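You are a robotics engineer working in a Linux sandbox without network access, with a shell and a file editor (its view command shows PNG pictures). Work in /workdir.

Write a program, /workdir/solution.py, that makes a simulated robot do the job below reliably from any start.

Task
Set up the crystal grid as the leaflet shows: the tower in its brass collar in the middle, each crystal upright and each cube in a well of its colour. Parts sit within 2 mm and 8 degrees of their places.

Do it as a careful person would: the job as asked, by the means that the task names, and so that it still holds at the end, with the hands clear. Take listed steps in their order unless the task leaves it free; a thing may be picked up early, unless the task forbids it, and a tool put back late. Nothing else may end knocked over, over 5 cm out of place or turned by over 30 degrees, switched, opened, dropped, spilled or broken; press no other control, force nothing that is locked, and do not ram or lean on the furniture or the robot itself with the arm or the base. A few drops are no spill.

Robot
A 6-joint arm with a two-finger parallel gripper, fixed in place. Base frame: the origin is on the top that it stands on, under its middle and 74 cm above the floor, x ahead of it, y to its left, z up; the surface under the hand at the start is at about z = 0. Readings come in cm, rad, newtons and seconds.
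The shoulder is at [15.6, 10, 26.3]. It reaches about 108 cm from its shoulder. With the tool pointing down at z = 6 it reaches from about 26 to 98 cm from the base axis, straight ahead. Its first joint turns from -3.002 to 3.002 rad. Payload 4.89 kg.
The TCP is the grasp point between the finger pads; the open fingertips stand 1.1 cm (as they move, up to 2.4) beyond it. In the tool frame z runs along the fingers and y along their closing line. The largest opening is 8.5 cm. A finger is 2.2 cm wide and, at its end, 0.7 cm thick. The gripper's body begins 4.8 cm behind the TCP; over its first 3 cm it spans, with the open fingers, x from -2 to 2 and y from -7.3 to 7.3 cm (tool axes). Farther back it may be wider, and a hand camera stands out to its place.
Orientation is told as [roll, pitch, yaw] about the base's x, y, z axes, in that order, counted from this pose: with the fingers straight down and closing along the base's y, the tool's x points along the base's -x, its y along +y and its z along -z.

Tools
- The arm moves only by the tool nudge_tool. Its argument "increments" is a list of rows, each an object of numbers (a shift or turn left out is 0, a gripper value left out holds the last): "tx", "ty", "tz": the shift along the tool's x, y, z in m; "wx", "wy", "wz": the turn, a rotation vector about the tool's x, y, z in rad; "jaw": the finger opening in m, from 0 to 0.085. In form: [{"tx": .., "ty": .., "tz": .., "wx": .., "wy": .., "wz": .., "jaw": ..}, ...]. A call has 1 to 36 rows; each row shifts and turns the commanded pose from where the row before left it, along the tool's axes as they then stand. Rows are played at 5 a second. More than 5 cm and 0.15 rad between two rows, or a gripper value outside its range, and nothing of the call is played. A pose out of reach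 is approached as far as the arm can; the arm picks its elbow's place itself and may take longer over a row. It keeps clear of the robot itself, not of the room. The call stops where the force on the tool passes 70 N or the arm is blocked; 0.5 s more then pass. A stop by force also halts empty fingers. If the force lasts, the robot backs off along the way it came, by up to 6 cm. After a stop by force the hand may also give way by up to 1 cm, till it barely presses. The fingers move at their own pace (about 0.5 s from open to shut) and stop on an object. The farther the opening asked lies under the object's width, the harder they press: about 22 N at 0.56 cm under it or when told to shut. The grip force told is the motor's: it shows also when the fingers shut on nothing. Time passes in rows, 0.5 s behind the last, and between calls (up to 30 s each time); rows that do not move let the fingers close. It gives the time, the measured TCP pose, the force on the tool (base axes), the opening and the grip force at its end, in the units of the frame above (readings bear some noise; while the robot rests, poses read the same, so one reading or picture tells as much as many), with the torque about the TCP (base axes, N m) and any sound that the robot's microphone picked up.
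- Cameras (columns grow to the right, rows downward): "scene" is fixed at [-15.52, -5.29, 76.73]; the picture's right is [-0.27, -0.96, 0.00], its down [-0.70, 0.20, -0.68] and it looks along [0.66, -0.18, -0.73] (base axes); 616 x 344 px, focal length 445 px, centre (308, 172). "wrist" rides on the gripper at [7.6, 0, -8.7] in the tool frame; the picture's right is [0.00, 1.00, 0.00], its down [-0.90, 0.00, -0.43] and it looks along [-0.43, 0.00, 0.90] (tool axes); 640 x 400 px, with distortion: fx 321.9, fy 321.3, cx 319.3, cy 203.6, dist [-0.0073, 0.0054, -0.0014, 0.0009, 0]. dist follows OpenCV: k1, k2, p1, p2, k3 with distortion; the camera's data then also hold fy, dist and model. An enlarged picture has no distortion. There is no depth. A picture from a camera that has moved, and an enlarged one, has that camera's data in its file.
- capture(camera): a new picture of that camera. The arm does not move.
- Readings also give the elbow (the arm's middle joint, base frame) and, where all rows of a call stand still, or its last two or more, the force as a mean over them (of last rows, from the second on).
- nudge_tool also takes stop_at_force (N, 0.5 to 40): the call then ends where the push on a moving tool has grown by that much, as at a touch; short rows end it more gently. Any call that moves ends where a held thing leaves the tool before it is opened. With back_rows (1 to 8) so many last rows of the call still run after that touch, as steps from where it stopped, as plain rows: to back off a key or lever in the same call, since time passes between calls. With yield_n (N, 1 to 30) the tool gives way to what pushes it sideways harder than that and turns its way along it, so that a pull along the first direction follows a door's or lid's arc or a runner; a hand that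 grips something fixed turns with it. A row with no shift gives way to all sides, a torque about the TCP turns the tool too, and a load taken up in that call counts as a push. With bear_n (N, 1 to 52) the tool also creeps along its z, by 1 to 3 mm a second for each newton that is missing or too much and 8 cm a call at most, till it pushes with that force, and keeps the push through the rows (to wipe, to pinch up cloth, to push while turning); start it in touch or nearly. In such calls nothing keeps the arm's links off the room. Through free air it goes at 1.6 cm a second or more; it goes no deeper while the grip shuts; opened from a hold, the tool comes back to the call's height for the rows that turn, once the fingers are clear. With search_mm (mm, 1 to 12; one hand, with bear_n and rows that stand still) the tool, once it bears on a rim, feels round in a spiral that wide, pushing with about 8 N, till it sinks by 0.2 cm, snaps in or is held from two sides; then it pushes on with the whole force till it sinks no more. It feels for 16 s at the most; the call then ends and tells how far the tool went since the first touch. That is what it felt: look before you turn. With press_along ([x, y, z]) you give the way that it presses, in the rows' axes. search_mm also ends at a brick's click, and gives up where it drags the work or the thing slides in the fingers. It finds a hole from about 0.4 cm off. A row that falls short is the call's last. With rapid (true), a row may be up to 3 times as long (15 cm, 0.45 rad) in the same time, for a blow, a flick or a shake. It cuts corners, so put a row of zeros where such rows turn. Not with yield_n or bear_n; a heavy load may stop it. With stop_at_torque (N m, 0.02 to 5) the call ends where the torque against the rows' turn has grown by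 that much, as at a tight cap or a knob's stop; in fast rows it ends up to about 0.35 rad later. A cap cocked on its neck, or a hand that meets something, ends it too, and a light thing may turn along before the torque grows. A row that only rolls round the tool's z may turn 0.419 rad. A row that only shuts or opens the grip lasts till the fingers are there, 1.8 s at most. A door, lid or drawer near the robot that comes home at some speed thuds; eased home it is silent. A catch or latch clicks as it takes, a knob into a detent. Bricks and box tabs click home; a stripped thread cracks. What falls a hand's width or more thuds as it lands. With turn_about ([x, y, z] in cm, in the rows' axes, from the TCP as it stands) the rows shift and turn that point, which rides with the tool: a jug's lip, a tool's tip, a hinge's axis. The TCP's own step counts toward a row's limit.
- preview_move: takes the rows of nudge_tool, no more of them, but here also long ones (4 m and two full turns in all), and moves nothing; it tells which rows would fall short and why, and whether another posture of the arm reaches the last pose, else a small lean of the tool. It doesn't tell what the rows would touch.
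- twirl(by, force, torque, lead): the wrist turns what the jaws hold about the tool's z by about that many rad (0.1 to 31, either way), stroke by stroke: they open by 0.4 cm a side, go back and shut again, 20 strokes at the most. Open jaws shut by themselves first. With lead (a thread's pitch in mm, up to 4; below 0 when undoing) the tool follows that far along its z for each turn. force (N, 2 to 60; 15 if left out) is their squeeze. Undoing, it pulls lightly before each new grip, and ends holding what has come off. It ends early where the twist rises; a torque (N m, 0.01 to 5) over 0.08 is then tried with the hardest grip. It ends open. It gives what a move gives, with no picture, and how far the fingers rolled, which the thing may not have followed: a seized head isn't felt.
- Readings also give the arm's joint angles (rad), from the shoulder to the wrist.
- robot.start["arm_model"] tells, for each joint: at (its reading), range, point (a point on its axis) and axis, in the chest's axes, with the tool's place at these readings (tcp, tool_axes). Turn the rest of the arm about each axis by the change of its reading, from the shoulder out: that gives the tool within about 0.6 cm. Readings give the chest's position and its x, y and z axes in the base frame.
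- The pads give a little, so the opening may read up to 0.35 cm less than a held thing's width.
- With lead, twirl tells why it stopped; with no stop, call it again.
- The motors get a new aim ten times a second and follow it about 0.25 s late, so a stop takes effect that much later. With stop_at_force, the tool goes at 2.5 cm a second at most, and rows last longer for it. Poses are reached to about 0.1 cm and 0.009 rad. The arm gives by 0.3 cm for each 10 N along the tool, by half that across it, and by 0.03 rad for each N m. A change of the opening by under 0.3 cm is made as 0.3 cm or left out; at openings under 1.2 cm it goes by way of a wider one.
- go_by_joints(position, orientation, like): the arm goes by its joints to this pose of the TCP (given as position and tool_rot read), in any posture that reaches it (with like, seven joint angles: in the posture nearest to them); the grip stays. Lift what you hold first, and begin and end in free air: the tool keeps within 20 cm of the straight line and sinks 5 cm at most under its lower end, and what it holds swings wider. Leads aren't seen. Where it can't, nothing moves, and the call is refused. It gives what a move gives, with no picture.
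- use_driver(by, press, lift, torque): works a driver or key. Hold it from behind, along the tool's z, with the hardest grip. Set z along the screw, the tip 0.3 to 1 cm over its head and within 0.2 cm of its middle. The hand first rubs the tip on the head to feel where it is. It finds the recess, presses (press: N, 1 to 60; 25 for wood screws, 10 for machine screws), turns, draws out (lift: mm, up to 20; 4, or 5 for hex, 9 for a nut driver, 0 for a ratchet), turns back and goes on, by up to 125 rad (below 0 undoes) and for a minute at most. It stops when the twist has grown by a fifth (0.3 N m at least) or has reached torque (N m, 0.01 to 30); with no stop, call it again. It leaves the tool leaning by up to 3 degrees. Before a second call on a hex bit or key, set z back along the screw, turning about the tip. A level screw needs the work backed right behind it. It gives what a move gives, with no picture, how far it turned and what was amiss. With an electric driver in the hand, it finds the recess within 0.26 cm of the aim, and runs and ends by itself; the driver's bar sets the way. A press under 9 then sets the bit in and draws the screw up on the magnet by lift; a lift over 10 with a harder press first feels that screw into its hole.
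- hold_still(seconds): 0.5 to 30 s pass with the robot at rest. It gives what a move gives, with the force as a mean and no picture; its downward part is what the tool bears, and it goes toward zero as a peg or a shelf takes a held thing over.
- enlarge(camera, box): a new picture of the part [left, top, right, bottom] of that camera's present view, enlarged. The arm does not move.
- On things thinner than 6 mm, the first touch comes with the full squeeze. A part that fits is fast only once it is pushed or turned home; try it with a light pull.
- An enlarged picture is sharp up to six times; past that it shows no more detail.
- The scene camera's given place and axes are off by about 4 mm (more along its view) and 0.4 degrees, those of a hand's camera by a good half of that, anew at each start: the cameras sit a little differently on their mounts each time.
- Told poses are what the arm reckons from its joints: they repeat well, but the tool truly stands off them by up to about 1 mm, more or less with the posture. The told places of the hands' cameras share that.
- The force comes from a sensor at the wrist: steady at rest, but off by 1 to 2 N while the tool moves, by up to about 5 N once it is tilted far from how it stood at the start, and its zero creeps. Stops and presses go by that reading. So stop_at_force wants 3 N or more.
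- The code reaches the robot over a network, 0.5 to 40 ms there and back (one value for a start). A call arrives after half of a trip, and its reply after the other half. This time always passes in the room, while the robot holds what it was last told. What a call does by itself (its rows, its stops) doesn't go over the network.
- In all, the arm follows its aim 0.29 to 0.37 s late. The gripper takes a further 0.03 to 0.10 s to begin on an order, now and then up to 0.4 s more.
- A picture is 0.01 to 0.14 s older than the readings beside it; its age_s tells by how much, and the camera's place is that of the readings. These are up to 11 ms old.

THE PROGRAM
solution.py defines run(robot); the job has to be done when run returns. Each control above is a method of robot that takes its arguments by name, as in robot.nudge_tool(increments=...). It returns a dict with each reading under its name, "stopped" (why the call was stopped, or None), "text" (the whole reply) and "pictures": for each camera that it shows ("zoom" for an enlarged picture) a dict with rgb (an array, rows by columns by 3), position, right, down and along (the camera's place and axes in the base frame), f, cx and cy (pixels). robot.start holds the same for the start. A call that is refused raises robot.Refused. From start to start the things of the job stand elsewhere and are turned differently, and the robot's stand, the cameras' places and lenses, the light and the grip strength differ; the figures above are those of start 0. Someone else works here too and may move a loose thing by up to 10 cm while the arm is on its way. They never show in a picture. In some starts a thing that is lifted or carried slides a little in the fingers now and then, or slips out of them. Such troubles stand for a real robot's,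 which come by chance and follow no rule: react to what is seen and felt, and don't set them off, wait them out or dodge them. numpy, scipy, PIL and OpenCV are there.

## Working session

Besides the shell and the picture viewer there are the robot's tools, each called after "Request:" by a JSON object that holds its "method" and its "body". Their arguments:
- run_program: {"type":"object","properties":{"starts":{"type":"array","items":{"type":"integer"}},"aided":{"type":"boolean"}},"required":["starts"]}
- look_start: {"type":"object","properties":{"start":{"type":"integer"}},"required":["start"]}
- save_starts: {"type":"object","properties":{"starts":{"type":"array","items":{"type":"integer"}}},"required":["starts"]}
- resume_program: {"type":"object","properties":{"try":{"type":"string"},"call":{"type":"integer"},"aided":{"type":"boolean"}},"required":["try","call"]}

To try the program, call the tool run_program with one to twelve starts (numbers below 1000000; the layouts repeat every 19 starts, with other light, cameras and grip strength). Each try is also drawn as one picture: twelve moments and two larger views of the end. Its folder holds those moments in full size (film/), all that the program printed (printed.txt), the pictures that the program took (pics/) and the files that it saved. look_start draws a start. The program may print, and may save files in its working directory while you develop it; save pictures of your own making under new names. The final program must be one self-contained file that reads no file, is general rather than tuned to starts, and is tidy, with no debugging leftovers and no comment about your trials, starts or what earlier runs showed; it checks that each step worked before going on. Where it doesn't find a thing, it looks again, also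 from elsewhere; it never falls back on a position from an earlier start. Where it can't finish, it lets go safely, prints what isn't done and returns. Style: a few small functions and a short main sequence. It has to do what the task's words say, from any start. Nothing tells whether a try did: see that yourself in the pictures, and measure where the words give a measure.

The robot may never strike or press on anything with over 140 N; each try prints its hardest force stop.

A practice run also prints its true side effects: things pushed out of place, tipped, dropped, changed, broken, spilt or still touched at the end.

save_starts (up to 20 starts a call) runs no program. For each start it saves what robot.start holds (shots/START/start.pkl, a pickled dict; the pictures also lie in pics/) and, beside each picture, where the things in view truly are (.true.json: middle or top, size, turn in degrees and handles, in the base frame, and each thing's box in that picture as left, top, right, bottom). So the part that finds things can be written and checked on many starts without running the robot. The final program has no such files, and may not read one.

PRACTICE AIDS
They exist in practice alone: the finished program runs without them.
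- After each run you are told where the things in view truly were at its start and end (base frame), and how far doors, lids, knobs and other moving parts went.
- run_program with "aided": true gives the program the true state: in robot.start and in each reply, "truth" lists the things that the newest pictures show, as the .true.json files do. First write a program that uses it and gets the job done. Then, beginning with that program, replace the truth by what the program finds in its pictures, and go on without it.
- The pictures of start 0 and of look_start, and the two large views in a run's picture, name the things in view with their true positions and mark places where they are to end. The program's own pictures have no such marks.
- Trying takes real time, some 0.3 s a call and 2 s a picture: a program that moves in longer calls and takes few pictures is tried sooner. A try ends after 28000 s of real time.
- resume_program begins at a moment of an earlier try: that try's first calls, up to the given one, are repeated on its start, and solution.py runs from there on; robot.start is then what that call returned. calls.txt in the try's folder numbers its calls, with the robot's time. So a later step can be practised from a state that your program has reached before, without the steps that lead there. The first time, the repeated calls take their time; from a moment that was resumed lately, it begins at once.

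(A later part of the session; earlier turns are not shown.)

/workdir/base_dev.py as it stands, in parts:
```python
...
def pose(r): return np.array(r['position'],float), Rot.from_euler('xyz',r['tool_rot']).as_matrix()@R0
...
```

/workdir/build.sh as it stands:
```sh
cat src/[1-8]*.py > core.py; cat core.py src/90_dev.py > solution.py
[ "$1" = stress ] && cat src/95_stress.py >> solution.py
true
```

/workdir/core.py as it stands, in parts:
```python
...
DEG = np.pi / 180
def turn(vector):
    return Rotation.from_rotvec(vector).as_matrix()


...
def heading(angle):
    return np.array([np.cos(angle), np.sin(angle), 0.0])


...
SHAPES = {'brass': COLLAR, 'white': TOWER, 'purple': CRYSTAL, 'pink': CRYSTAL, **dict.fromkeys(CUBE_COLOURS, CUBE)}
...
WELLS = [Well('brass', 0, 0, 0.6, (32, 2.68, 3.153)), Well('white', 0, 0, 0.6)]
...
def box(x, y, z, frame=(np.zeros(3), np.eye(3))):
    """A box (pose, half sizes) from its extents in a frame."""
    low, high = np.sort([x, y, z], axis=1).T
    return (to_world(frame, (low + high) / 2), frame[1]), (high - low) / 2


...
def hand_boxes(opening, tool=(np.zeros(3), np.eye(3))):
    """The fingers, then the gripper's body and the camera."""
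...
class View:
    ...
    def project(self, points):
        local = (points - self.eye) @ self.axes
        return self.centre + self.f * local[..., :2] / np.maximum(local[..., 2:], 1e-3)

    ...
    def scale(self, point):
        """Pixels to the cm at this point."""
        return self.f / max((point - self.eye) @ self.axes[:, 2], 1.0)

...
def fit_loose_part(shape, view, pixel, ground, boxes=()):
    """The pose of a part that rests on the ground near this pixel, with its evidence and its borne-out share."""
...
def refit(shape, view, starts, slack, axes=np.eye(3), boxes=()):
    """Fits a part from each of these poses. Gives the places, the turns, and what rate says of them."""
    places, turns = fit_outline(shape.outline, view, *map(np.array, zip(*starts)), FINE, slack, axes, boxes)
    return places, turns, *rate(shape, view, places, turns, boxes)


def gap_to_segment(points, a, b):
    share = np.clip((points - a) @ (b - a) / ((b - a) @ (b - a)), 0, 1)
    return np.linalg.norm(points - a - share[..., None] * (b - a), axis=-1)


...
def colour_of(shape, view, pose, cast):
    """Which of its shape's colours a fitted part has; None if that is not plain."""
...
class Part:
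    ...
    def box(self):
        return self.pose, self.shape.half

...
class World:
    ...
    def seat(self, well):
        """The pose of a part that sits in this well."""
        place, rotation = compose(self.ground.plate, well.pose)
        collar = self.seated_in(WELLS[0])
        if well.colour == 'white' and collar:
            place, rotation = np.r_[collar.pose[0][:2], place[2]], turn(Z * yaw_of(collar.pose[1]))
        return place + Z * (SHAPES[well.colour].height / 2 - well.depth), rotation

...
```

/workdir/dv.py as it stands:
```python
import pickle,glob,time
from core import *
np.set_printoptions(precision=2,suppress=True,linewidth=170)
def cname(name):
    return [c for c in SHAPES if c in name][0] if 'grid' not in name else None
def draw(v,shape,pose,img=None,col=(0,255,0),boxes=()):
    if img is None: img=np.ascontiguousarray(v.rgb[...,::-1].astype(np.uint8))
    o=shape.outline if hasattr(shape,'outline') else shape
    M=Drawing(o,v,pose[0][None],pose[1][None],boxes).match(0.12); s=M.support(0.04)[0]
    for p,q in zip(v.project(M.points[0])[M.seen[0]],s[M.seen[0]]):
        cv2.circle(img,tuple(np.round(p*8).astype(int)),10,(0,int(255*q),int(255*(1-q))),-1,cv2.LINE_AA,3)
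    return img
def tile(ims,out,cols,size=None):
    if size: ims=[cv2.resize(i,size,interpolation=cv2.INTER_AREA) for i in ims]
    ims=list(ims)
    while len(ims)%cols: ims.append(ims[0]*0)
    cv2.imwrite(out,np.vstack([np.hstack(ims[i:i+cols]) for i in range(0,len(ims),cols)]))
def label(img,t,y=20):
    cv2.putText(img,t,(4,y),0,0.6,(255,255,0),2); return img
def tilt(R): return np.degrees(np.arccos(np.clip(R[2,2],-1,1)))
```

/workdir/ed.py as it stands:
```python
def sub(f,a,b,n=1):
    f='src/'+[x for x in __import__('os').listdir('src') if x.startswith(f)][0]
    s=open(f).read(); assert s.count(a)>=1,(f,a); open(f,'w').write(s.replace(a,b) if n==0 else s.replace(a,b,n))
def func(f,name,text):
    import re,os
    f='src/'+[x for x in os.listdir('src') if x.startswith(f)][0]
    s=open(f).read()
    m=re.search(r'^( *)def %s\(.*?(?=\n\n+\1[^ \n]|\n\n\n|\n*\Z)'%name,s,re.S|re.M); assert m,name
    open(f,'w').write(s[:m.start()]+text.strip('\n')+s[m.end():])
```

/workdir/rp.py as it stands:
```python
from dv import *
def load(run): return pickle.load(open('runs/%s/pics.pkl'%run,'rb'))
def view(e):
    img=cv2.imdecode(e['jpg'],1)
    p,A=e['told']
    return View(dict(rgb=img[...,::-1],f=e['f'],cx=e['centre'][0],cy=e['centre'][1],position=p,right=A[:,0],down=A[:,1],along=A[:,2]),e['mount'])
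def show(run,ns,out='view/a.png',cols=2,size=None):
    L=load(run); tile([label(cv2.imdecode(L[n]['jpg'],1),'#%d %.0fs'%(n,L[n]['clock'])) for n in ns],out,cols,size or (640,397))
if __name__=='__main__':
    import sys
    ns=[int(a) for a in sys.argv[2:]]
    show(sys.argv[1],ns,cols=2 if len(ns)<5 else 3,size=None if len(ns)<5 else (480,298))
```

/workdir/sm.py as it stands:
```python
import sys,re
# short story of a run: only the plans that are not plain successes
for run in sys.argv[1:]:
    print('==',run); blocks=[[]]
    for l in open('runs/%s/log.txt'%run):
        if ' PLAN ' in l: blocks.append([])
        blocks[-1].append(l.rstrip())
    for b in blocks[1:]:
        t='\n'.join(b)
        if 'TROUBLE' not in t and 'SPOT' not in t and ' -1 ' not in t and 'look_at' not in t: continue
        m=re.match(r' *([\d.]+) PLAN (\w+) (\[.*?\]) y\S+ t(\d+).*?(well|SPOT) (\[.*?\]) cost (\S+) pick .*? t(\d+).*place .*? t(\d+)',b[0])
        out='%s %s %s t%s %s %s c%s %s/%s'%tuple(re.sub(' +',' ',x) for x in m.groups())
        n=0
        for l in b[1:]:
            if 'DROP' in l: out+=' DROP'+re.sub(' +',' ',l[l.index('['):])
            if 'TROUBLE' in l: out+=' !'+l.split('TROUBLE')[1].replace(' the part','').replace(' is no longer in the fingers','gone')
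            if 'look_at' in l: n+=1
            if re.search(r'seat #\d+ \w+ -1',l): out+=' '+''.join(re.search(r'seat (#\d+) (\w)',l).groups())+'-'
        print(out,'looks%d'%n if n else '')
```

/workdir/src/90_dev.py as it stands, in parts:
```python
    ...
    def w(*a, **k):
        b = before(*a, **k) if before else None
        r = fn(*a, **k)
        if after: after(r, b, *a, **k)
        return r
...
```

```bash
cd /workdir && for r in runs/020_* runs/022_*; do python sm.py ${r#runs/} | grep -E "gone" | cut -c1-170 | sed "s/^/${r#runs/} /"; done; for r in runs/020_* runs/022_*; do grep -B3 -A6 "no longer" $r/log.txt | grep -E "STOP|follow|  id " | cut -c1-150 | sed "s/^/${r#runs/} /"; done
```

```text
020_start23 201.2 teal [40.09 5.2 2. ] t0 well [51.4 17.2 3.1] c0.5/0.0 0/0 !gone looks1
020_start23 261.3 blue [34.87 0.54 2. ] t0 well [48.9 7.6 3.1] c1.3/0.5 12/12 !gone looks2
020_start23 347.7 red [34.88 -8.78 1.99] t0 well [55.8 0.7 3.1] c0.3/0.0 0/0 !gone looks1
020_start23 365.3 blue [38.53 19.42 1.12] t0 well [48.8 7.7 3.1] c0.3/0.0 0/0 !gone looks1
020_start29 27.4 brass [ 36.24 -21.78 1.78] t0 well [51.2 -3.9 2.9] c0.1/0.0 0/0 !gone looks3
020_start29 77.0 white [58.65 19.43 5.11] t0 well [51.3 -4. 6.3] c0.1/0.0 0/0 !gone looks1
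020_start36 387.0 green [ 78.42 -28.03 2.02] t0 well [ 57.1 -29. 3.1] c0.1/0.0 0/0 !gone looks1
020_start37 48.8 white [15.93 42.11 5.11] t0 well [32.3 23. 6.3] c0.2/0.0 0/0 !gone looks1
022_start23 70.7 pink [72.22 23.34 3.36] t0 well [60. 4.4 4.2] c0.0/0.0 0/0 !gone looks1
022_start23 257.5 orange [77.37 26.36 2. ] t0 well [65.4 3.2 3.1] c0.1/0.0 0/0 !gone looks1
022_start29 28.1 brass [ 36.25 -21.78 1.79] t0 well [51.2 -3.9 2.9] c0.1/0.1 0/0 !gone looks2
022_start45 19.0 brass [ 30.71 -24.34 1.66] t0 well [ 48.6 -33.9 2.9] c0.2/0.0 0/0 !gone looks2
022_start51 299.7 green [26.56 8.06 2.01] t0 well [34.2 -7.9 3.1] c3.1/1.0 24/24 !gone looks1
020_start23  213.1    STOP stopped in row 5: the held thing left the tool; the commande [42.74  8.01 14.82] F [-0.2  0.2 -0.6] w 0.0
020_start23  213.1    follow False {} err [-8.55 -9.27  1.8 ] F [ 0.  -0.2 -0.8] w 0.0
020_start23  219.2    id #83 teal [42.9  4.2  2.4] -> teal [42.81  4.23  1.99] y70 t90 top[ 0.9 -0.3 -0. ] 2.2:9/0.89
020_start23  219.2    id #84 white [61.6  7.2  4.2] -> white [58.39 10.38  6.47] y45 t0 8.4:10/0.92
020_start23  274.8    STOP stopped in row 4: the held thing left the tool; the commande [49.06  7.76  7.31] F [-0.1  0.7 -0.2] w 0.0
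020_start23  274.8    follow False {} err [-0.05 -0.02 -0.06] F [ 0.1 -0.1  0.7] w 0.0
020_start23  281.8    id #104 blue [48.8  7.1  4.2] -> None None 2.2:6/0.65 1.6:3/0.43 8.4:4/0.53 4.9:3/0.56
020_start23  285.5    id #106 blue [47.8  6.6  4.2] -> blue [48.49  7.34  3.54] y15 t0 2.2:9/0.76 1.6:5/0.51 8.4:6/0.51 4.9:3/0.45
020_start23  360.2    STOP stopped in row 4: the held thing left the tool; the commande [37.16 -7.74 14.85] F [ 0.1  0.4 -0.6] w 0.0
020_start23  360.2    follow False {} err [-18.57  -8.37   1.76] F [-0.2  0.5 -0.5] w 0.0
020_start23  365.3    id #129 pink [ 35.1 -11.4   2.4] -> red [ 35.32 -11.57   1.99] y5 t90 top[ 0.1 -1.  -0. ] 4.9:2/0.48 1.6:-1/0.42 8.4:0/0.44 2.2:9/0.80
020_start23  370.1    id #131 blue [38.5 19.4  1.1] -> blue [38.53 19.42  1.12] y14 t0 2.2:9/0.94
020_start23  377.7    STOP stopped in row 5: the held thing left the tool; the commande [40.98 16.53 15.  ] F [ 0.3  0.6 -0.5] w 0.0
020_start23  377.7    follow False {} err [-7.83  8.89  1.84] F [ 0.1  0.4 -0.3] w 0.0
020_start23  383.4    id #134 blue [44.1 19.7  1.5] -> blue [44.21 19.59  1.1 ] y-178 t90 top[ 0.5  0.9 -0. ] 2.2:10/0.84
020_start29   40.6    STOP stopped in row 11: the held thing left the tool; the command [51.24 -3.86 12.6 ] F [-0.4 -0.6  1.4] w 0.0
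020_start29   40.6    follow False {} err [-0.01  0.01 -0.1 ] F [-0.3 -2.1 -2.9] w 0.0
020_start29   50.7    id #26 orange [50.5 -3.   4.2] -> None None 2.2:3/0.57 1.6:13/0.60 8.4:5/0.55 4.9:4/0.52
020_start29   88.2    STOP stopped in row 11: the held thing left the tool; the command [51.3  -4.04 16.3 ] F [ 0.  -0.2  0.5] w 0.0
020_start29   88.2    follow False {} err [-0.08 -0.07  0.17] F [ 1.5  0.3 -1.2] w 0.0
020_start29   93.4    id #41 white [55.9 -1.3  4.2] -> white [52.79  0.9   6.9 ] y49 t0 8.4:14/0.89
020_start29   95.5    id #43 white [52.8  0.9  6.9] -> white [52.75  0.87  6.89] y-11 t0 8.4:12/0.94
020_start36  399.8    STOP stopped in row 4: the held thing left the tool; the commande [ 57.07 -29.17   7.92] F [ 0.4 -0.1  0.9] w 0.0
020_start36  399.8    follow False {} err [-0.03  0.    0.01] F [-0.3 -0.4  0.9] w 0.0
020_start36  405.3    id #142 green [ 57.3 -28.4   4.2] -> green [ 57.13 -28.91   3.56] y30 t0 2.2:6/0.85
020_start36  408.0    id #144 green [ 57.1 -28.9   3.6] -> green [ 57.09 -29.03   3.31] y30 t0 2.2:7/0.91
020_start37   61.0    STOP stopped in row 5: the held thing left the tool; the commande [20.06 37.35 16.78] F [ 0.7 -0.4  0.8] w 0.0
020_start37   61.0    follow False {} err [-12.13  14.33   0.8 ] F [0.6 0.3 0.4] w 0.0
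020_start37   66.5    id #32 white [16.2 39.9  2.4] -> white [16.66 42.17  5.09] y50 t0 8.4:13/0.90
020_start37   68.6    id #34 white [16.7 42.2  5.1] -> white [16.68 42.17  5.08] y-10 t0 8.4:14/0.92
022_start23   80.9    STOP stopped in row 5: the held thing left the tool; the commande [67.28 15.62 12.26] F [ 0.2  0.  -0.4] w 0.0
022_start23   80.9    follow False {} err [ 7.24 11.24 -1.13] F [ 0.2  0.2 -0.9] w 0.0
022_start23   88.4    id #39 pink [71.3 22.4  2.4] -> pink [71.67 22.43  3.36] y4 t0 4.9:10/0.87
022_start23   92.0    id #41 purple [48.1 -8.3  3.3] -> purple [48.04 -8.35  3.35] y32 t0 4.9:9/0.88
022_start23  267.6    STOP stopped in row 8: the held thing left the tool; the commande [67.96  8.37 11.83] F [ 0.1  0.2 -0.7] w 0.0
022_start23  267.6    follow False {} err [ 2.63  5.15 -1.19] F [ 0.2 -0.3 -0.9] w 0.0
022_start23  276.9    id #101 orange [72.3 12.   2.4] -> orange [72.3  11.87  1.99] y31 t90 top[0.9 0.4 0. ] 2.2:10/0.84
022_start23  280.4    id #103 blue [34.9  0.5  2. ] -> blue [34.89  0.57  2.01] y80 t0 2.2:7/0.91
022_start29   40.9    STOP stopped in row 11: the held thing left the tool; the command [51.3  -4.   12.67] F [0.8 0.1 1. ] w 0.92
022_start29   40.9    follow False {} err [-0.01 -0.07 -0.05] F [ 0.6 -0.8  0.1] w 0.92
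022_start45   33.4    STOP stopped in row 4: the held thing left the tool; the commande [ 48.54 -33.99   6.73] F [-0.1  0.2  0.2] w 1.63
022_start45   33.4    follow False {} err [-0.03  0.01  0.02] F [-0.2 -0.3  1.6] w 1.63
022_start51  311.8    STOP stopped in row 11: the held thing left the tool; the command [32.93 -4.95 12.11] F [-2.3  1.1  1.5] w 0.0
022_start51  311.8    follow False {} err [-1.62  3.5  -1.18] F [-0.7  0.3  0.2] w 0.0
022_start51  318.3    id #115 green [33.1 -2.6  2.4] -> green [33.04 -2.61  2.  ] y56 t90 top[ 0.8 -0.6 -0. ] 2.2:9/0.82
022_start51  321.4    id #117 yellow [30.2 16.4  2. ] -> yellow [30.18 16.35  2.  ] y38 t0 2.2:10/0.94
```

```bash
cd /workdir && cat t_end.py; cat > t_odd.py <<'EOF'
from rp import *
import sys,os
# zooms whose middle shows an unseated part on the plate
out=[]
for run in sorted(os.listdir('runs')):
    if run[:3] not in sys.argv[1:] or not os.path.exists('runs/%s/pics.pkl'%run): continue
    L=load(run)
    for n,e in enumerate(L):
        if not e['truth'] or e['plate'] is None or e['load'] or e['f']<500: continue
        v=view(e); P=e['plate']
        for t in e['truth']:
            c=cname(t['name'])
            if not c: continue
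            p=np.array(t['centre'])
            if np.linalg.norm((p-P[0])[:2])>13 or np.linalg.norm(v.project(p)-v.size/2)/v.scale(p)>2.0: continue
            W=World(P)
            if any(np.linalg.norm(W.seat(w)[0]-p)<0.25 and w.colour==c and min(t['tilt']%90,-t['tilt']%90)<3 for w in WELLS): continue
            out.append((run,n,t))
pickle.dump(out,open('odd.pkl','wb'))
import collections
for k,v in collections.Counter((r,t['name'],tuple(np.round(t['centre'],1).tolist()),round(t['tilt'])) for r,n,t in out).items(): print(k,v)
EOF
python t_odd.py 020 022 023
```

```text
import pickle,sys,glob,numpy as np
from core import *
np.set_printoptions(precision=2,suppress=True,linewidth=200)
for d in sorted(sum([glob.glob('runs/%s*'%a) for a in sys.argv[1:]],[])):
    L=pickle.load(open(d+'/pics.pkl','rb'))
    tr=[e['truth'] for e in L if e.get('truth') and sum(abs(t['centre'][2]-3.1)<0.25 for t in e['truth'])>=5]
    if not tr: print(d,'no truth'); continue
    T=tr[-1]; print(d[5:],[(t['name'][:6],t['tilt']) for t in T if t.get('tilt',0)>1 and 'leaflet' not in t['name']])
('020_start21', 'pink crystal point', (54.5, -34.0, 4.3), 0) 1
('020_start21', 'purple crystal point', (51.5, -28.8, 4.3), 0) 1
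('020_start21', 'orange stone cube', (48.5, -43.9, 3.1), 0) 1
('020_start21', 'teal stone cube', (48.5, -24.1, 3.1), 0) 1
('020_start29', 'brass collar', (49.4, -5.8, 3.5), 0) 2
('020_start29', 'white quartz tower', (52.8, 0.9, 6.9), 0) 2
('023_start57', 'pink crystal point', (53.0, -37.9, 5.2), 0) 2
('023_start57', 'purple crystal point', (42.2, -33.3, 4.5), 21) 16
('023_start57', 'purple crystal point', (41.7, -32.2, 3.7), 90) 3
('023_start60', 'purple crystal point', (33.9, -39.9, 5.2), 0) 2
('023_start60', 'pink crystal point', (48.4, -39.8, 3.7), 90) 3
('023_start69', 'red stone cube', (40.0, -39.0, 3.1), 0) 2
('023_start69', 'purple crystal point', (51.6, -39.2, 4.3), 0) 1
('023_start72', 'purple crystal point', (48.0, -29.6, 5.2), 0) 2
('023_start72', 'purple crystal point', (51.1, -28.8, 4.4), 11) 6
('023_start72', 'pink crystal point', (44.9, -28.8, 4.4), 11) 10
('023_start72', 'purple crystal point', (42.1, -33.7, 4.4), 13) 37
('023_start72', 'purple crystal point', (42.1, -33.7, 4.4), 12) 1
('023_start72', 'purple crystal point', (42.1, -33.7, 4.4), 11) 34
('023_start75', 'pink crystal point', (38.2, 24.3, 4.4), 11) 9
('023_start75', 'pink crystal point', (40.1, 25.4, 3.7), 90) 3
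('023_start76', 'white quartz tower', (59.8, -32.6, 6.9), 0) 2
('023_start79', 'white quartz tower', (43.4, -39.0, 6.3), 0) 2
```

```bash
cd /workdir && cp -r src src_bak2 && cat > e1.py <<'EOF'
from ed import *
sub('40','def gap_to_segment(points, a, b):','''def fit_in_well(well, seat, view, boxes):
    """The best fit (pose, evidence, share) of a part that sits on this seat, and of one that sticks on its way there."""
    shape, (place, rotation) = SHAPES[well.colour], seat
    mouth = place - Z * (shape.height / 2 - well.depth)
    home = [(place + 0.09 * shift, turn(Z * yaw) @ rotation) for shift in (0 * X, X, -X, Y, -Y) for yaw in (0, -0.06, 0.06)]
    astray = [(place + Z * up, rotation) for up in (0.6, 0.9)]
    for lean, way in itertools.product((0.2, 0.37), np.arange(0, 360, 30) * DEG):
        tilt, inside = turn(heading(way) * lean), (well.depth - shape.width / 2 * np.sin(lean)) / np.cos(lean)
        astray.append((mouth + tilt[:, 2] * (shape.height / 2 - inside), tilt @ rotation))
    boxes = boxes + [box((-4, 4), (-4, 4), (-3, -0.03), (mouth, np.eye(3)))]
    fits = []
    for starts, slack in (home, (0.06, 0.06, 0.03, 0.01, 0.01, 0.05)), (astray, (0.06, 0.06, 0.03, 0.03, 0.03, 0.1)):
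        places, turns, evidence, share = refit(shape, view, starts, slack, boxes=boxes)
        if starts is astray:
            evidence *= (places[:, 2] > place[2] + 0.4) | (turns[:, 2] @ rotation[2] < np.cos(0.13))
        best = evidence.argmax()
        fits.append(((places[best], turns[best]), evidence[best], share[best]))
    return fits


def gap_to_segment(points, a, b):''')
EOF
python e1.py && sh build.sh && cat > t_odd2.py <<'EOF'
from rp import *
D=pickle.load(open('odd.pkl','rb')); last=None
for run,n,t in D:
    if not 5<t['tilt']<45: continue
    if run!=last: L=load(run); last=run
    e=L[n]; v=view(e); W=World(e['plate']); c=cname(t['name']); p=np.array(t['centre'])
    seated=[Part(c_,pose) for c_,pose,w in e['parts'] if w is not None and np.linalg.norm(pose[0]-p)>1.5]
    boxes=hand_boxes(e['width'],e['tool'])[:-3]+[s.box() for s in seated]
    well=min(WELLS[2:],key=lambda w:np.linalg.norm(W.seat(w)[0]-p))
    a=fit_loose_part(SHAPES[c],v,v.size/2,W.ground,boxes)
    fs=[a]+fit_in_well(well,W.seat(well),v,boxes)
    print(run[-2:],n,'t%d'%t['tilt'],'d%.0f'%np.linalg.norm(v.eye-p),' | '.join('%s t%2.0f %4.1f %.2f'%(f[0][0]-p,tilt(f[0][1]),f[1],f[2]) for f in fs),colour_of(SHAPES[c],v,fs[2][0],e['cast']))
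EOF
python t_odd2.py | sed 's/  */ /g'
```

```text
57 56 t21 d30 [ 0.81 -0.21 -1.05] t90 3.1 0.50 | [ 0.25 -0.65 -0.21] t 0 0.8 0.34 | [ 0.07 -0.04 -0.02] t21 7.0 0.85 purple
57 58 t21 d30 [0.02 0.11 0.79] t 0 4.6 0.50 | [ 0.36 -0.72 -0.27] t 0 1.9 0.46 | [ 0.04 0.02 -0.07] t22 9.2 0.90 purple
57 60 t21 d35 [ 0.83 -1.35 -0.17] t90 2.3 0.50 | [ 0.33 -0.74 -0.28] t 0 0.1 0.31 | [ 0.11 -0.02 -0.07] t21 6.2 0.80 purple
57 62 t21 d46 [ 0.8 0.11 -0.55] t90 3.2 0.54 | [ 0.36 -0.54 -0.27] t 0 1.0 0.38 | [ 0.02 -0.05 -0.08] t21 3.0 0.75 purple
57 70 t21 d43 [ 0.16 -0.25 -0.5 ] t90 2.5 0.57 | [ 0.34 -0.52 -0.28] t 0 0.5 0.41 | [ 0.65 -0.45 -0.12] t12 3.6 0.58 purple
57 71 t21 d43 [ 0.14 -0.23 -0.47] t90 2.7 0.58 | [ 0.47 -0.63 -0.27] t 0 0.7 0.38 | [ 0.09 -0.1 -0.05] t20 5.1 0.70 purple
57 73 t21 d35 [ 1.6 -1.09 -0.73] t90 3.0 0.50 | [ 0.41 -0.62 -0.28] t 0 1.0 0.34 | [ 0.07 -0.06 -0.08] t21 5.8 0.83 purple
57 75 t21 d50 [-1.08 -3.68 -0.87] t90 3.3 0.53 | [ 0.33 -0.72 -0.28] t 0 0.5 0.33 | [ 0.08 -0.07 -0.07] t21 6.3 0.79 purple
57 81 t21 d38 [-0.44 -0.04 -0.66] t90 2.3 0.81 | [ 0.35 -0.71 -0.27] t 0 -0.0 0.24 | [ 0.06 -0.04 -0.09] t21 5.0 0.84 purple
57 86 t21 d41 [ 0.66 -0.56 -0.54] t90 2.9 0.48 | [ 0.45 -0.62 -0.27] t 0 0.2 0.35 | [ 0.1 -0.1 -0.05] t20 6.0 0.71 purple
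57 87 t21 d41 [ 0.9 -0.79 -0.81] t90 3.1 0.50 | [ 0.26 -0.63 -0.28] t 0 0.7 0.37 | [ 0.1 -0.1 -0.05] t20 6.2 0.70 purple
57 91 t21 d39 [-0.62 0.17 -0.74] t90 2.1 0.63 | [ 0.35 -0.74 -0.27] t 0 -0.5 0.28 | [ 0.03 -0.03 -0.08] t22 5.5 0.91 purple
57 92 t21 d39 [-0.61 0.22 -0.74] t90 3.0 0.75 | [ 0.35 -0.73 -0.27] t 0 -0.5 0.26 | [ 0.03 -0.03 -0.08] t22 5.5 0.91 purple
57 94 t21 d51 [-1.95 -4.22 -0.8 ] t90 2.9 0.56 | [ 0.23 -0.63 -0.28] t 0 1.2 0.44 | [ 0.04 -0.09 -0.06] t20 7.0 0.79 purple
57 100 t21 d35 [ 1.9 -1.21 -0.39] t90 3.6 0.61 | [ 0.35 -0.74 -0.27] t 0 0.8 0.37 | [ 0.08 -0.07 -0.08] t21 7.2 0.88 purple
57 101 t21 d35 [-2.4 0.39 -0.84] t90 2.4 0.45 | [ 0.37 -0.75 -0.27] t 0 0.6 0.36 | [ 0.08 -0.06 -0.08] t21 7.1 0.87 purple
72 58 t11 d27 [ 0.1 -0.12 0.17] t10 7.1 0.86 | [ 0.42 -0.15 -0.16] t 0 0.2 0.40 | [ 0.06 -0.09 -0.01] t11 7.7 0.82 purple
72 60 t11 d26 [-0.91 -0.27 -0.47] t90 1.6 0.51 | [ 0.39 -0.21 -0.14] t 0 0.5 0.47 | [ 0.05 -0.09 0.01] t11 7.2 0.79 purple
72 62 t11 d34 [-0.45 0.11 0.81] t 7 3.0 0.71 | [ 0.37 0.03 -0.15] t 0 0.2 0.30 | [ 0.09 -0.03 0.01] t11 6.2 0.84 purple
72 64 t11 d45 [ 0.32 -0.23 0.55] t 5 5.7 0.70 | [ 0.29 -0.11 -0.15] t 0 1.1 0.45 | [ 0.04 -0.06 0.01] t11 8.9 0.88 purple
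72 66 t11 d20 [-0.18 -0.44 0.69] t 0 3.3 0.65 | [ 0.36 -0.18 -0.15] t 0 0.5 0.39 | [ 0.02 -0.06 0.01] t11 7.4 0.87 purple
72 67 t11 d20 [-0.21 -0.31 0.46] t 0 4.0 0.69 | [ 0.31 -0.08 -0.15] t 0 0.4 0.35 | [ 0.02 -0.06 0.01] t11 7.7 0.86 purple
72 81 t11 d31 [ 0.28 -0.61 -0.55] t90 2.4 0.57 | [ 0.52 -0.04 -0.16] t 0 -0.9 0.23 | [-0. -0.07 -0.01] t11 6.1 0.86 pink
72 83 t11 d28 [-0.42 -0.42 0.77] t 5 2.8 0.70 | [ 0.4 -0.22 -0.16] t 0 -0.3 0.29 | [ 0.03 -0.08 -0.01] t12 6.6 0.85 pink
72 85 t11 d34 [-0.17 0.22 0.54] t 0 2.8 0.64 | [ 0.39 -0.19 -0.15] t 0 -0.7 0.33 | [ 0.07 -0.1 0. ] t11 7.6 0.86 pink
72 86 t11 d34 [-0.17 0.21 0.53] t 0 2.9 0.65 | [ 0.4 -0.2 -0.15] t 0 -0.2 0.35 | [ 0.07 -0.1 0. ] t11 7.5 0.85 pink
72 88 t11 d42 [ 0.27 -0.22 0.66] t 0 2.2 0.55 | [ 0.28 -0.09 -0.16] t 0 0.0 0.41 | [ 0.06 -0.11 0. ] t11 7.8 0.87 pink
72 89 t11 d42 [ 4.64 -2.31 -0.69] t90 2.1 0.41 | [ 0.28 -0.09 -0.16] t 0 -0.4 0.36 | [ 0.06 -0.1 0. ] t11 7.7 0.87 pink
72 93 t11 d20 [-0.19 0.23 0.58] t 0 2.4 0.59 | [ 0.39 -0.18 -0.15] t 0 -0.6 0.33 | [ 0.03 -0.09 -0. ] t11 7.4 0.86 pink
72 94 t11 d20 [-0.18 0.26 0.63] t 0 2.3 0.59 | [ 0.41 -0.17 -0.15] t 0 -0.5 0.33 | [ 0.03 -0.09 -0. ] t11 7.7 0.87 pink
72 96 t11 d34 [ 0.1 -0.14 0.29] t10 6.9 0.80 | [ 0.39 -0.16 -0.15] t 0 0.8 0.45 | [ 0.01 -0.11 0. ] t12 8.4 0.83 pink
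72 98 t11 d20 [-0.06 -0.05 0.05] t 9 3.2 0.73 | [ 0.4 0.04 -0.15] t 0 -0.0 0.27 | [ 0. -0.1 -0. ] t12 6.8 0.82 pink
72 131 t13 d28 [ 1.81 -0.6 -0.47] t90 2.4 0.48 | [ 0.15 -0.38 -0.17] t 0 0.5 0.32 | [ 0.05 -0.03 -0.02] t13 7.1 0.82 purple
72 133 t13 d26 [-0.15 -0.03 0.41] t 0 2.8 0.61 | [ 0.17 -0.4 -0.14] t 0 0.1 0.29 | [ 0.04 -0. 0.02] t13 6.4 0.81 purple
72 135 t13 d34 [ 1.35 -0.53 -0.57] t90 1.9 0.49 | [ 0.28 -0.28 -0.14] t 0 0.1 0.34 | [ 0.06 -0. 0. ] t13 5.8 0.82 purple
72 137 t13 d46 [ 0.08 -0.21 -0.85] t90 2.3 0.60 | [ 0.17 -0.4 -0.14] t 0 0.6 0.38 | [ 0.04 -0.02 -0. ] t12 3.7 0.64 purple
72 142 t13 d38 [-0.41 0.66 0.79] t 0 3.1 0.55 | [ 0.25 -0.39 -0.15] t 0 1.3 0.50 | [ 0.07 -0.07 -0. ] t13 6.5 0.86 purple
72 143 t13 d38 [-0.35 0.59 0.7 ] t 0 3.0 0.54 | [ 0.25 -0.33 -0.14] t 0 1.4 0.52 | [ 0.07 -0.07 -0. ] t13 6.2 0.85 purple
72 145 t13 d36 [0.04 0.12 0.11] t 0 1.9 0.54 | [ 0.16 -0.39 -0.14] t 0 0.4 0.35 | [ 0.05 -0.03 0.01] t13 7.3 0.85 purple
72 146 t13 d36 [ 0.76 -0.01 -0.72] t90 2.4 0.48 | [ 0.16 -0.4 -0.14] t 0 0.6 0.35 | [ 0.04 -0.04 0.01] t13 7.4 0.84 purple
72 148 t13 d51 [-1.08 -3.4 -0.71] t90 3.3 0.61 | [ 0.16 -0.41 -0.14] t 0 0.9 0.45 | [ 0.07 -0.05 -0.01] t13 6.6 0.83 purple
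72 155 t13 d39 [ 0.08 -0.08 0.23] t10 5.3 0.81 | [ 0.29 -0.37 -0.14] t 0 0.6 0.33 | [ 0.03 -0.06 0.02] t13 7.1 0.86 purple
72 157 t13 d20 [0.02 0.26 0.26] t 0 3.0 0.57 | [ 0.29 -0.5 -0.14] t 0 1.0 0.37 | [ 0.04 -0.03 0.01] t13 5.3 0.73 purple
72 158 t13 d20 [0.14 0.3 0.5 ] t 0 2.9 0.63 | [ 0.16 -0.42 -0.14] t 0 1.1 0.38 | [ 0.04 -0.03 0.01] t13 6.4 0.74 purple
72 160 t13 d35 [0.03 0.17 0.24] t 0 1.9 0.53 | [ 0.25 -0.28 -0.14] t 0 0.6 0.40 | [ 0.03 -0.05 0.01] t13 5.8 0.78 purple
72 161 t13 d35 [-0.05 0.12 0.08] t 0 2.0 0.57 | [ 0.26 -0.29 -0.15] t 0 0.6 0.36 | [ 0.03 -0.04 0.01] t13 5.9 0.79 purple
72 166 t13 d43 [-0.65 0.69 0.62] t 0 3.4 0.49 | [ 0.27 -0.31 -0.14] t 0 0.7 0.37 | [ 0.1 -0.08 0. ] t13 7.9 0.85 purple
72 167 t13 d43 [ 1.19 0.55 -0.74] t90 2.3 0.48 | [ 0.17 -0.38 -0.15] t 0 0.6 0.38 | [ 0.1 -0.08 0. ] t13 7.8 0.82 purple
72 169 t13 d33 [-0.06 0.53 0.77] t 0 2.4 0.59 | [ 0.37 -0.41 -0.14] t 0 0.1 0.31 | [ 0.09 -0.05 0. ] t13 5.0 0.79 purple
72 171 t13 d51 [ 1.95 -0.38 -0.57] t90 1.8 0.59 | [ 0.15 -0.4 -0.14] t 0 -0.1 0.36 | [ 0.04 -0.04 -0.01] t13 6.3 0.86 purple
72 178 t13 d38 [-0.37 -0.06 -0.48] t90 2.7 0.76 | [ 0.36 -0.41 -0.14] t 0 -0.1 0.35 | [ 0.05 -0.06 0.02] t13 4.9 0.86 purple
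72 183 t13 d40 [-0.5 0.69 0.74] t 0 3.0 0.50 | [ 0.34 -0.4 -0.14] t 0 1.4 0.45 | [ 0.08 -0.07 -0. ] t13 7.6 0.84 purple
72 184 t13 d40 [-0.55 0.74 0.85] t 0 2.6 0.47 | [ 0.25 -0.32 -0.14] t 0 1.4 0.48 | [ 0.08 -0.08 0. ] t13 7.7 0.85 purple
72 188 t13 d38 [ 0.16 -0.26 -0.92] t90 1.9 0.64 | [ 0.27 -0.3 -0.14] t 0 -0.2 0.30 | [ 0.02 -0.05 0.02] t13 4.4 0.79 purple
72 190 t13 d51 [-1.66 -3.54 -0.43] t90 2.6 0.52 | [ 0.16 -0.4 -0.14] t 0 -0.2 0.35 | [ 0.04 -0.05 -0. ] t13 6.6 0.86 purple
72 196 t13 d34 [ 1.77 -1.06 -0.56] t90 3.3 0.56 | [ 0.16 -0.41 -0.14] t 0 0.2 0.37 | [ 0.06 -0.05 0.01] t13 6.9 0.82 purple
72 197 t13 d34 [0.07 0.16 0.22] t 0 2.4 0.61 | [ 0.16 -0.4 -0.14] t 0 0.5 0.35 | [ 0.06 -0.05 0.01] t13 6.6 0.84 purple
72 209 t13 d40 [-0.58 0.68 0.62] t 0 3.5 0.48 | [ 0.34 -0.41 -0.15] t 0 1.5 0.48 | [ 0.07 -0.09 -0. ] t12 7.7 0.82 purple
72 210 t13 d40 [-0.58 0.75 0.78] t 0 2.8 0.44 | [ 0.23 -0.32 -0.15] t 0 1.8 0.51 | [ 0.07 -0.09 -0. ] t12 7.9 0.85 purple
72 214 t13 d38 [ 0.57 -0.02 0.8 ] t 0 2.0 0.63 | [ 0.25 -0.33 -0.15] t 0 0.1 0.34 | [ 0.03 -0.07 0.02] t13 4.4 0.82 purple
72 216 t13 d51 [-1.68 -3.62 -0.5 ] t90 2.5 0.50 | [ 0.15 -0.41 -0.15] t 0 0.1 0.38 | [ 0.05 -0.07 -0.01] t13 7.2 0.88 purple
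72 223 t13 d34 [ 1.75 -1.14 -0.67] t90 2.6 0.53 | [ 0.14 -0.42 -0.14] t 0 0.7 0.41 | [ 0.06 -0.07 0. ] t12 6.6 0.83 purple
72 224 t13 d34 [0.06 0.15 0.23] t 0 2.8 0.64 | [ 0.33 -0.43 -0.14] t 0 0.8 0.35 | [ 0.05 -0.07 0. ] t12 6.6 0.82 purple
72 229 t13 d38 [-0.44 0.69 0.87] t 0 3.7 0.56 | [ 0.24 -0.4 -0.15] t 0 2.0 0.53 | [ 0.06 -0.1 -0. ] t12 6.5 0.85 purple
72 230 t13 d38 [-0.41 0.65 0.81] t 0 3.4 0.55 | [ 0.23 -0.32 -0.15] t 0 1.4 0.51 | [ 0.07 -0.1 -0. ] t12 6.4 0.86 purple
72 234 t13 d38 [ 0.51 -0.16 0.61] t13 1.8 0.83 | [ 0.25 -0.33 -0.15] t 0 -0.1 0.33 | [ 0.03 -0.06 0.01] t13 4.4 0.82 purple
72 236 t13 d51 [-0.28 -1.27 -0.6 ] t90 2.6 0.59 | [ 0.14 -0.43 -0.14] t 0 0.2 0.41 | [ 0.06 -0.07 -0.01] t13 7.1 0.87 purple
72 245 t13 d34 [ 1.75 -1.01 -0.49] t90 3.4 0.54 | [ 0.14 -0.41 -0.15] t 0 0.6 0.43 | [ 0.05 -0.05 -0. ] t13 6.6 0.81 purple
72 246 t13 d34 [0.1 0.2 0.32] t 0 2.7 0.62 | [ 0.27 -0.5 -0.15] t 0 0.7 0.40 | [ 0.05 -0.06 0. ] t12 6.6 0.81 purple
72 256 t12 d38 [-0.48 0.36 0.76] t10 2.8 0.77 | [ 0.23 -0.5 -0.15] t 0 0.0 0.38 | [ 0.09 -0.05 -0. ] t13 5.6 0.81 purple
72 337 t11 d21 [-0.32 0.29 0.58] t 0 3.8 0.56 | [ 0.26 -0.34 -0.13] t 0 0.4 0.38 | [ 0.07 -0.09 0.01] t12 6.5 0.87 purple
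72 339 t11 d35 [-0.08 0.08 0.09] t 0 2.4 0.58 | [ 0.38 -0.42 -0.13] t 0 0.6 0.41 | [ 0.06 -0.06 0.01] t12 6.0 0.80 purple
72 341 t11 d46 [ 1.22 0.25 -0.8 ] t90 2.5 0.61 | [ 0.27 -0.43 -0.13] t 0 1.0 0.43 | [ 0.04 -0.06 0. ] t12 5.0 0.78 purple
72 346 t11 d43 [ 1.08 -1. -0.44] t89 2.5 0.60 | [ 0.25 -0.32 -0.14] t 0 1.0 0.40 | [ 0.1 -0.1 0.01] t12 8.0 0.84 purple
72 347 t11 d43 [-0.49 0.52 0.52] t 0 3.0 0.47 | [ 0.26 -0.33 -0.14] t 0 0.9 0.42 | [ 0.1 -0.1 0.01] t12 8.1 0.84 purple
72 349 t11 d36 [-0.03 -0.01 -0.06] t 0 2.3 0.57 | [ 0.26 -0.53 -0.13] t 0 0.8 0.39 | [ 0.08 -0.08 0.01] t11 7.5 0.84 purple
72 350 t11 d36 [-0.03 0.01 -0.03] t 0 2.1 0.56 | [ 0.27 -0.53 -0.13] t 0 0.4 0.33 | [ 0.08 -0.07 0.01] t11 7.7 0.86 purple
72 352 t11 d50 [-0.97 -3.12 -0.61] t90 2.3 0.49 | [ 0.16 -0.41 -0.14] t 0 1.4 0.49 | [ 0.1 -0.08 0. ] t12 6.2 0.79 purple
72 359 t11 d38 [ 0.63 -0.06 0.82] t 0 2.0 0.64 | [ 0.36 -0.41 -0.14] t 0 -0.4 0.31 | [ 0.07 -0.1 0.02] t12 4.3 0.86 purple
72 367 t11 d38 [ 0.54 -0.2 0.6 ] t12 2.0 0.84 | [ 0.18 -0.42 -0.14] t 0 -0.2 0.28 | [ 0.07 -0.11 0.02] t12 5.1 0.85 purple
72 369 t11 d51 [ 0.93 0.4 -0.62] t90 1.5 0.51 | [ 0.17 -0.42 -0.14] t 0 1.3 0.50 | [ 0.1 -0.08 -0. ] t12 6.7 0.84 purple
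72 372 t11 d33 [0.14 0.34 0.58] t 0 3.2 0.62 | [ 0.18 -0.4 -0.14] t 0 0.9 0.33 | [ 0.09 -0.08 0.01] t12 5.8 0.82 purple
72 402 t11 d46 [ 0.27 -0.13 -0.86] t90 3.0 0.63 | [ 0.23 -0.31 -0.12] t 0 0.7 0.42 | [ 0.02 -0.04 0.03] t12 4.8 0.74 purple
72 410 t11 d38 [-0.43 0.67 0.84] t 0 3.6 0.53 | [ 0.21 -0.32 -0.12] t 0 1.4 0.47 | [ 0.06 -0.1 0.03] t12 7.2 0.86 purple
72 411 t11 d38 [-0.44 0.7 0.86] t 0 3.1 0.52 | [ 0.24 -0.39 -0.12] t 0 1.6 0.53 | [ 0.06 -0.09 0.03] t12 6.8 0.85 purple
72 413 t11 d36 [-0. 0.01 -0.01] t 0 2.4 0.59 | [ 0.22 -0.29 -0.12] t 0 1.0 0.43 | [ 0.09 -0.08 0.03] t12 7.3 0.84 purple
72 414 t11 d36 [-1.36 -2.75 -0.31] t90 2.8 0.42 | [ 0.23 -0.3 -0.12] t 0 0.6 0.41 | [ 0.08 -0.08 0.03] t11 7.5 0.86 purple
72 416 t11 d51 [-1.21 -3.23 -0.63] t90 2.8 0.53 | [ 0.14 -0.42 -0.11] t 0 0.6 0.43 | [ 0.08 -0.06 0.01] t12 6.5 0.83 purple
72 422 t11 d39 [ 0.13 -0.13 0.26] t 7 5.6 0.82 | [ 0.25 -0.29 -0.12] t 0 0.5 0.43 | [ 0.07 -0.1 0.03] t11 7.2 0.88 purple
72 424 t11 d20 [0.19 0.25 0.54] t 0 4.2 0.67 | [ 0.24 -0.5 -0.12] t 0 0.5 0.38 | [ 0.07 -0.09 0.03] t11 6.6 0.82 purple
72 426 t11 d35 [0.18 0.21 0.46] t 0 2.7 0.63 | [ 0.14 -0.4 -0.12] t 0 0.1 0.36 | [ 0.05 -0.1 0.03] t11 7.0 0.80 purple
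72 427 t11 d35 [0.16 0.21 0.45] t 0 2.7 0.63 | [ 0.14 -0.41 -0.12] t 0 0.6 0.38 | [ 0.05 -0.1 0.03] t11 7.0 0.80 purple
72 432 t11 d43 [ 1.03 -0.96 -0.35] t90 2.8 0.61 | [ 0.22 -0.29 -0.12] t 0 1.2 0.44 | [ 0.08 -0.1 0.03] t11 8.3 0.85 purple
72 433 t11 d43 [-0.43 0.4 0.65] t 9 4.6 0.64 | [ 0.22 -0.32 -0.12] t 0 1.5 0.46 | [ 0.08 -0.1 0.04] t11 8.1 0.84 purple
72 435 t11 d34 [ 0.01 -0.13 0.21] t 9 6.9 0.85 | [ 0.09 -0.41 -0.12] t 0 0.7 0.45 | [ 0.02 -0.09 0.04] t12 7.4 0.84 purple
72 437 t11 d20 [-0.35 0.02 0.54] t 0 3.9 0.65 | [ 0.24 -0.31 -0.12] t 0 1.3 0.41 | [ 0.02 -0.08 0.03] t12 6.5 0.83 purple
72 439 t11 d35 [-0.26 0.11 0.43] t 0 2.1 0.54 | [ 0.37 -0.41 -0.11] t 0 0.3 0.36 | [ 0.06 -0.06 0.03] t12 6.2 0.81 purple
72 441 t11 d46 [ 0.16 -0.17 -0.89] t90 2.8 0.60 | [ 0.14 -0.4 -0.12] t 0 0.4 0.40 | [ 0.03 -0.08 0.02] t12 3.4 0.58 purple
72 446 t11 d43 [ 1.18 0.55 -0.69] t90 2.3 0.48 | [ 0.35 -0.4 -0.11] t 0 1.0 0.44 | [ 0.08 -0.09 0.03] t12 8.1 0.82 purple
72 447 t11 d43 [-0.52 0.56 0.58] t 0 2.5 0.44 | [ 0.22 -0.31 -0.12] t 0 1.6 0.48 | [ 0.09 -0.09 0.03] t11 8.1 0.87 purple
72 449 t11 d34 [0.06 0.41 0.59] t 0 2.7 0.60 | [ 0.14 -0.41 -0.12] t 0 0.6 0.40 | [ 0.1 -0.08 0.03] t12 6.3 0.86 purple
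72 451 t11 d50 [-0.99 -3.13 -0.6 ] t90 2.1 0.49 | [ 0.15 -0.39 -0.12] t 0 1.2 0.47 | [ 0.09 -0.07 0.02] t12 6.6 0.82 purple
72 458 t11 d39 [ 0.12 -0.15 0.24] t 7 5.9 0.81 | [ 0.25 -0.31 -0.12] t 0 0.4 0.41 | [ 0.06 -0.13 0.03] t11 7.8 0.88 purple
72 460 t11 d20 [0.13 0.26 0.52] t 0 5.0 0.72 | [ 0.35 -0.44 -0.12] t 0 0.7 0.36 | [ 0.04 -0.08 0.03] t12 6.7 0.83 purple
75 94 t11 d27 [0.13 0.02 0.2 ] t 8 3.9 0.69 | [-0.23 0.15 -0.15] t 0 0.1 0.32 | [ 0.06 -0.04 -0.01] t12 7.4 0.84 pink
75 96 t11 d32 [ 0.03 -1.14 -0.61] t90 2.3 0.66 | [-0.15 0.25 -0.18] t 0 -0.7 0.24 | [ 0.03 0.01 -0.04] t12 3.4 0.83 pink
75 98 t11 d35 [ 0.53 -0.24 0.81] t 8 2.7 0.74 | [-0.33 0.23 -0.18] t 0 0.5 0.42 | [-0.02 0. -0.03] t11 5.9 0.84 pink
75 101 t11 d54 [ 0.12 -0.11 0.86] t 6 2.4 0.66 | [-0.21 0.26 -0.18] t 0 1.7 0.45 | [ 0.02 -0. -0.03] t12 7.6 0.87 pink
75 103 t11 d48 [-1.69 -0.61 -0.46] t90 2.6 0.59 | [-0.26 0.25 -0.18] t 0 0.1 0.35 | [ 0.1 0.05 -0.04] t11 7.1 0.88 pink
75 105 t11 d58 [-0.95 0.24 0.61] t 7 3.9 0.61 | [-0.23 0.24 -0.18] t 0 0.0 0.34 | [-0.06 -0.03 -0.03] t11 6.3 0.78 pink
75 107 t11 d34 [0.27 0.32 0.91] t 0 2.4 0.52 | [-0.25 0.33 -0.18] t 0 0.7 0.40 | [ 0.03 -0.05 -0.03] t12 6.7 0.81 pink
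75 108 t11 d34 [0.12 0.07 0.34] t 8 4.0 0.66 | [-0.24 0.34 -0.18] t 0 0.8 0.39 | [ 0.04 -0.04 -0.01] t11 6.6 0.79 pink
75 110 t11 d21 [ 0.42 -0.01 0.5 ] t 0 3.8 0.64 | [-0.33 0.25 -0.18] t 0 0.7 0.36 | [ 0.04 -0.02 -0.02] t11 6.0 0.77 pink
```

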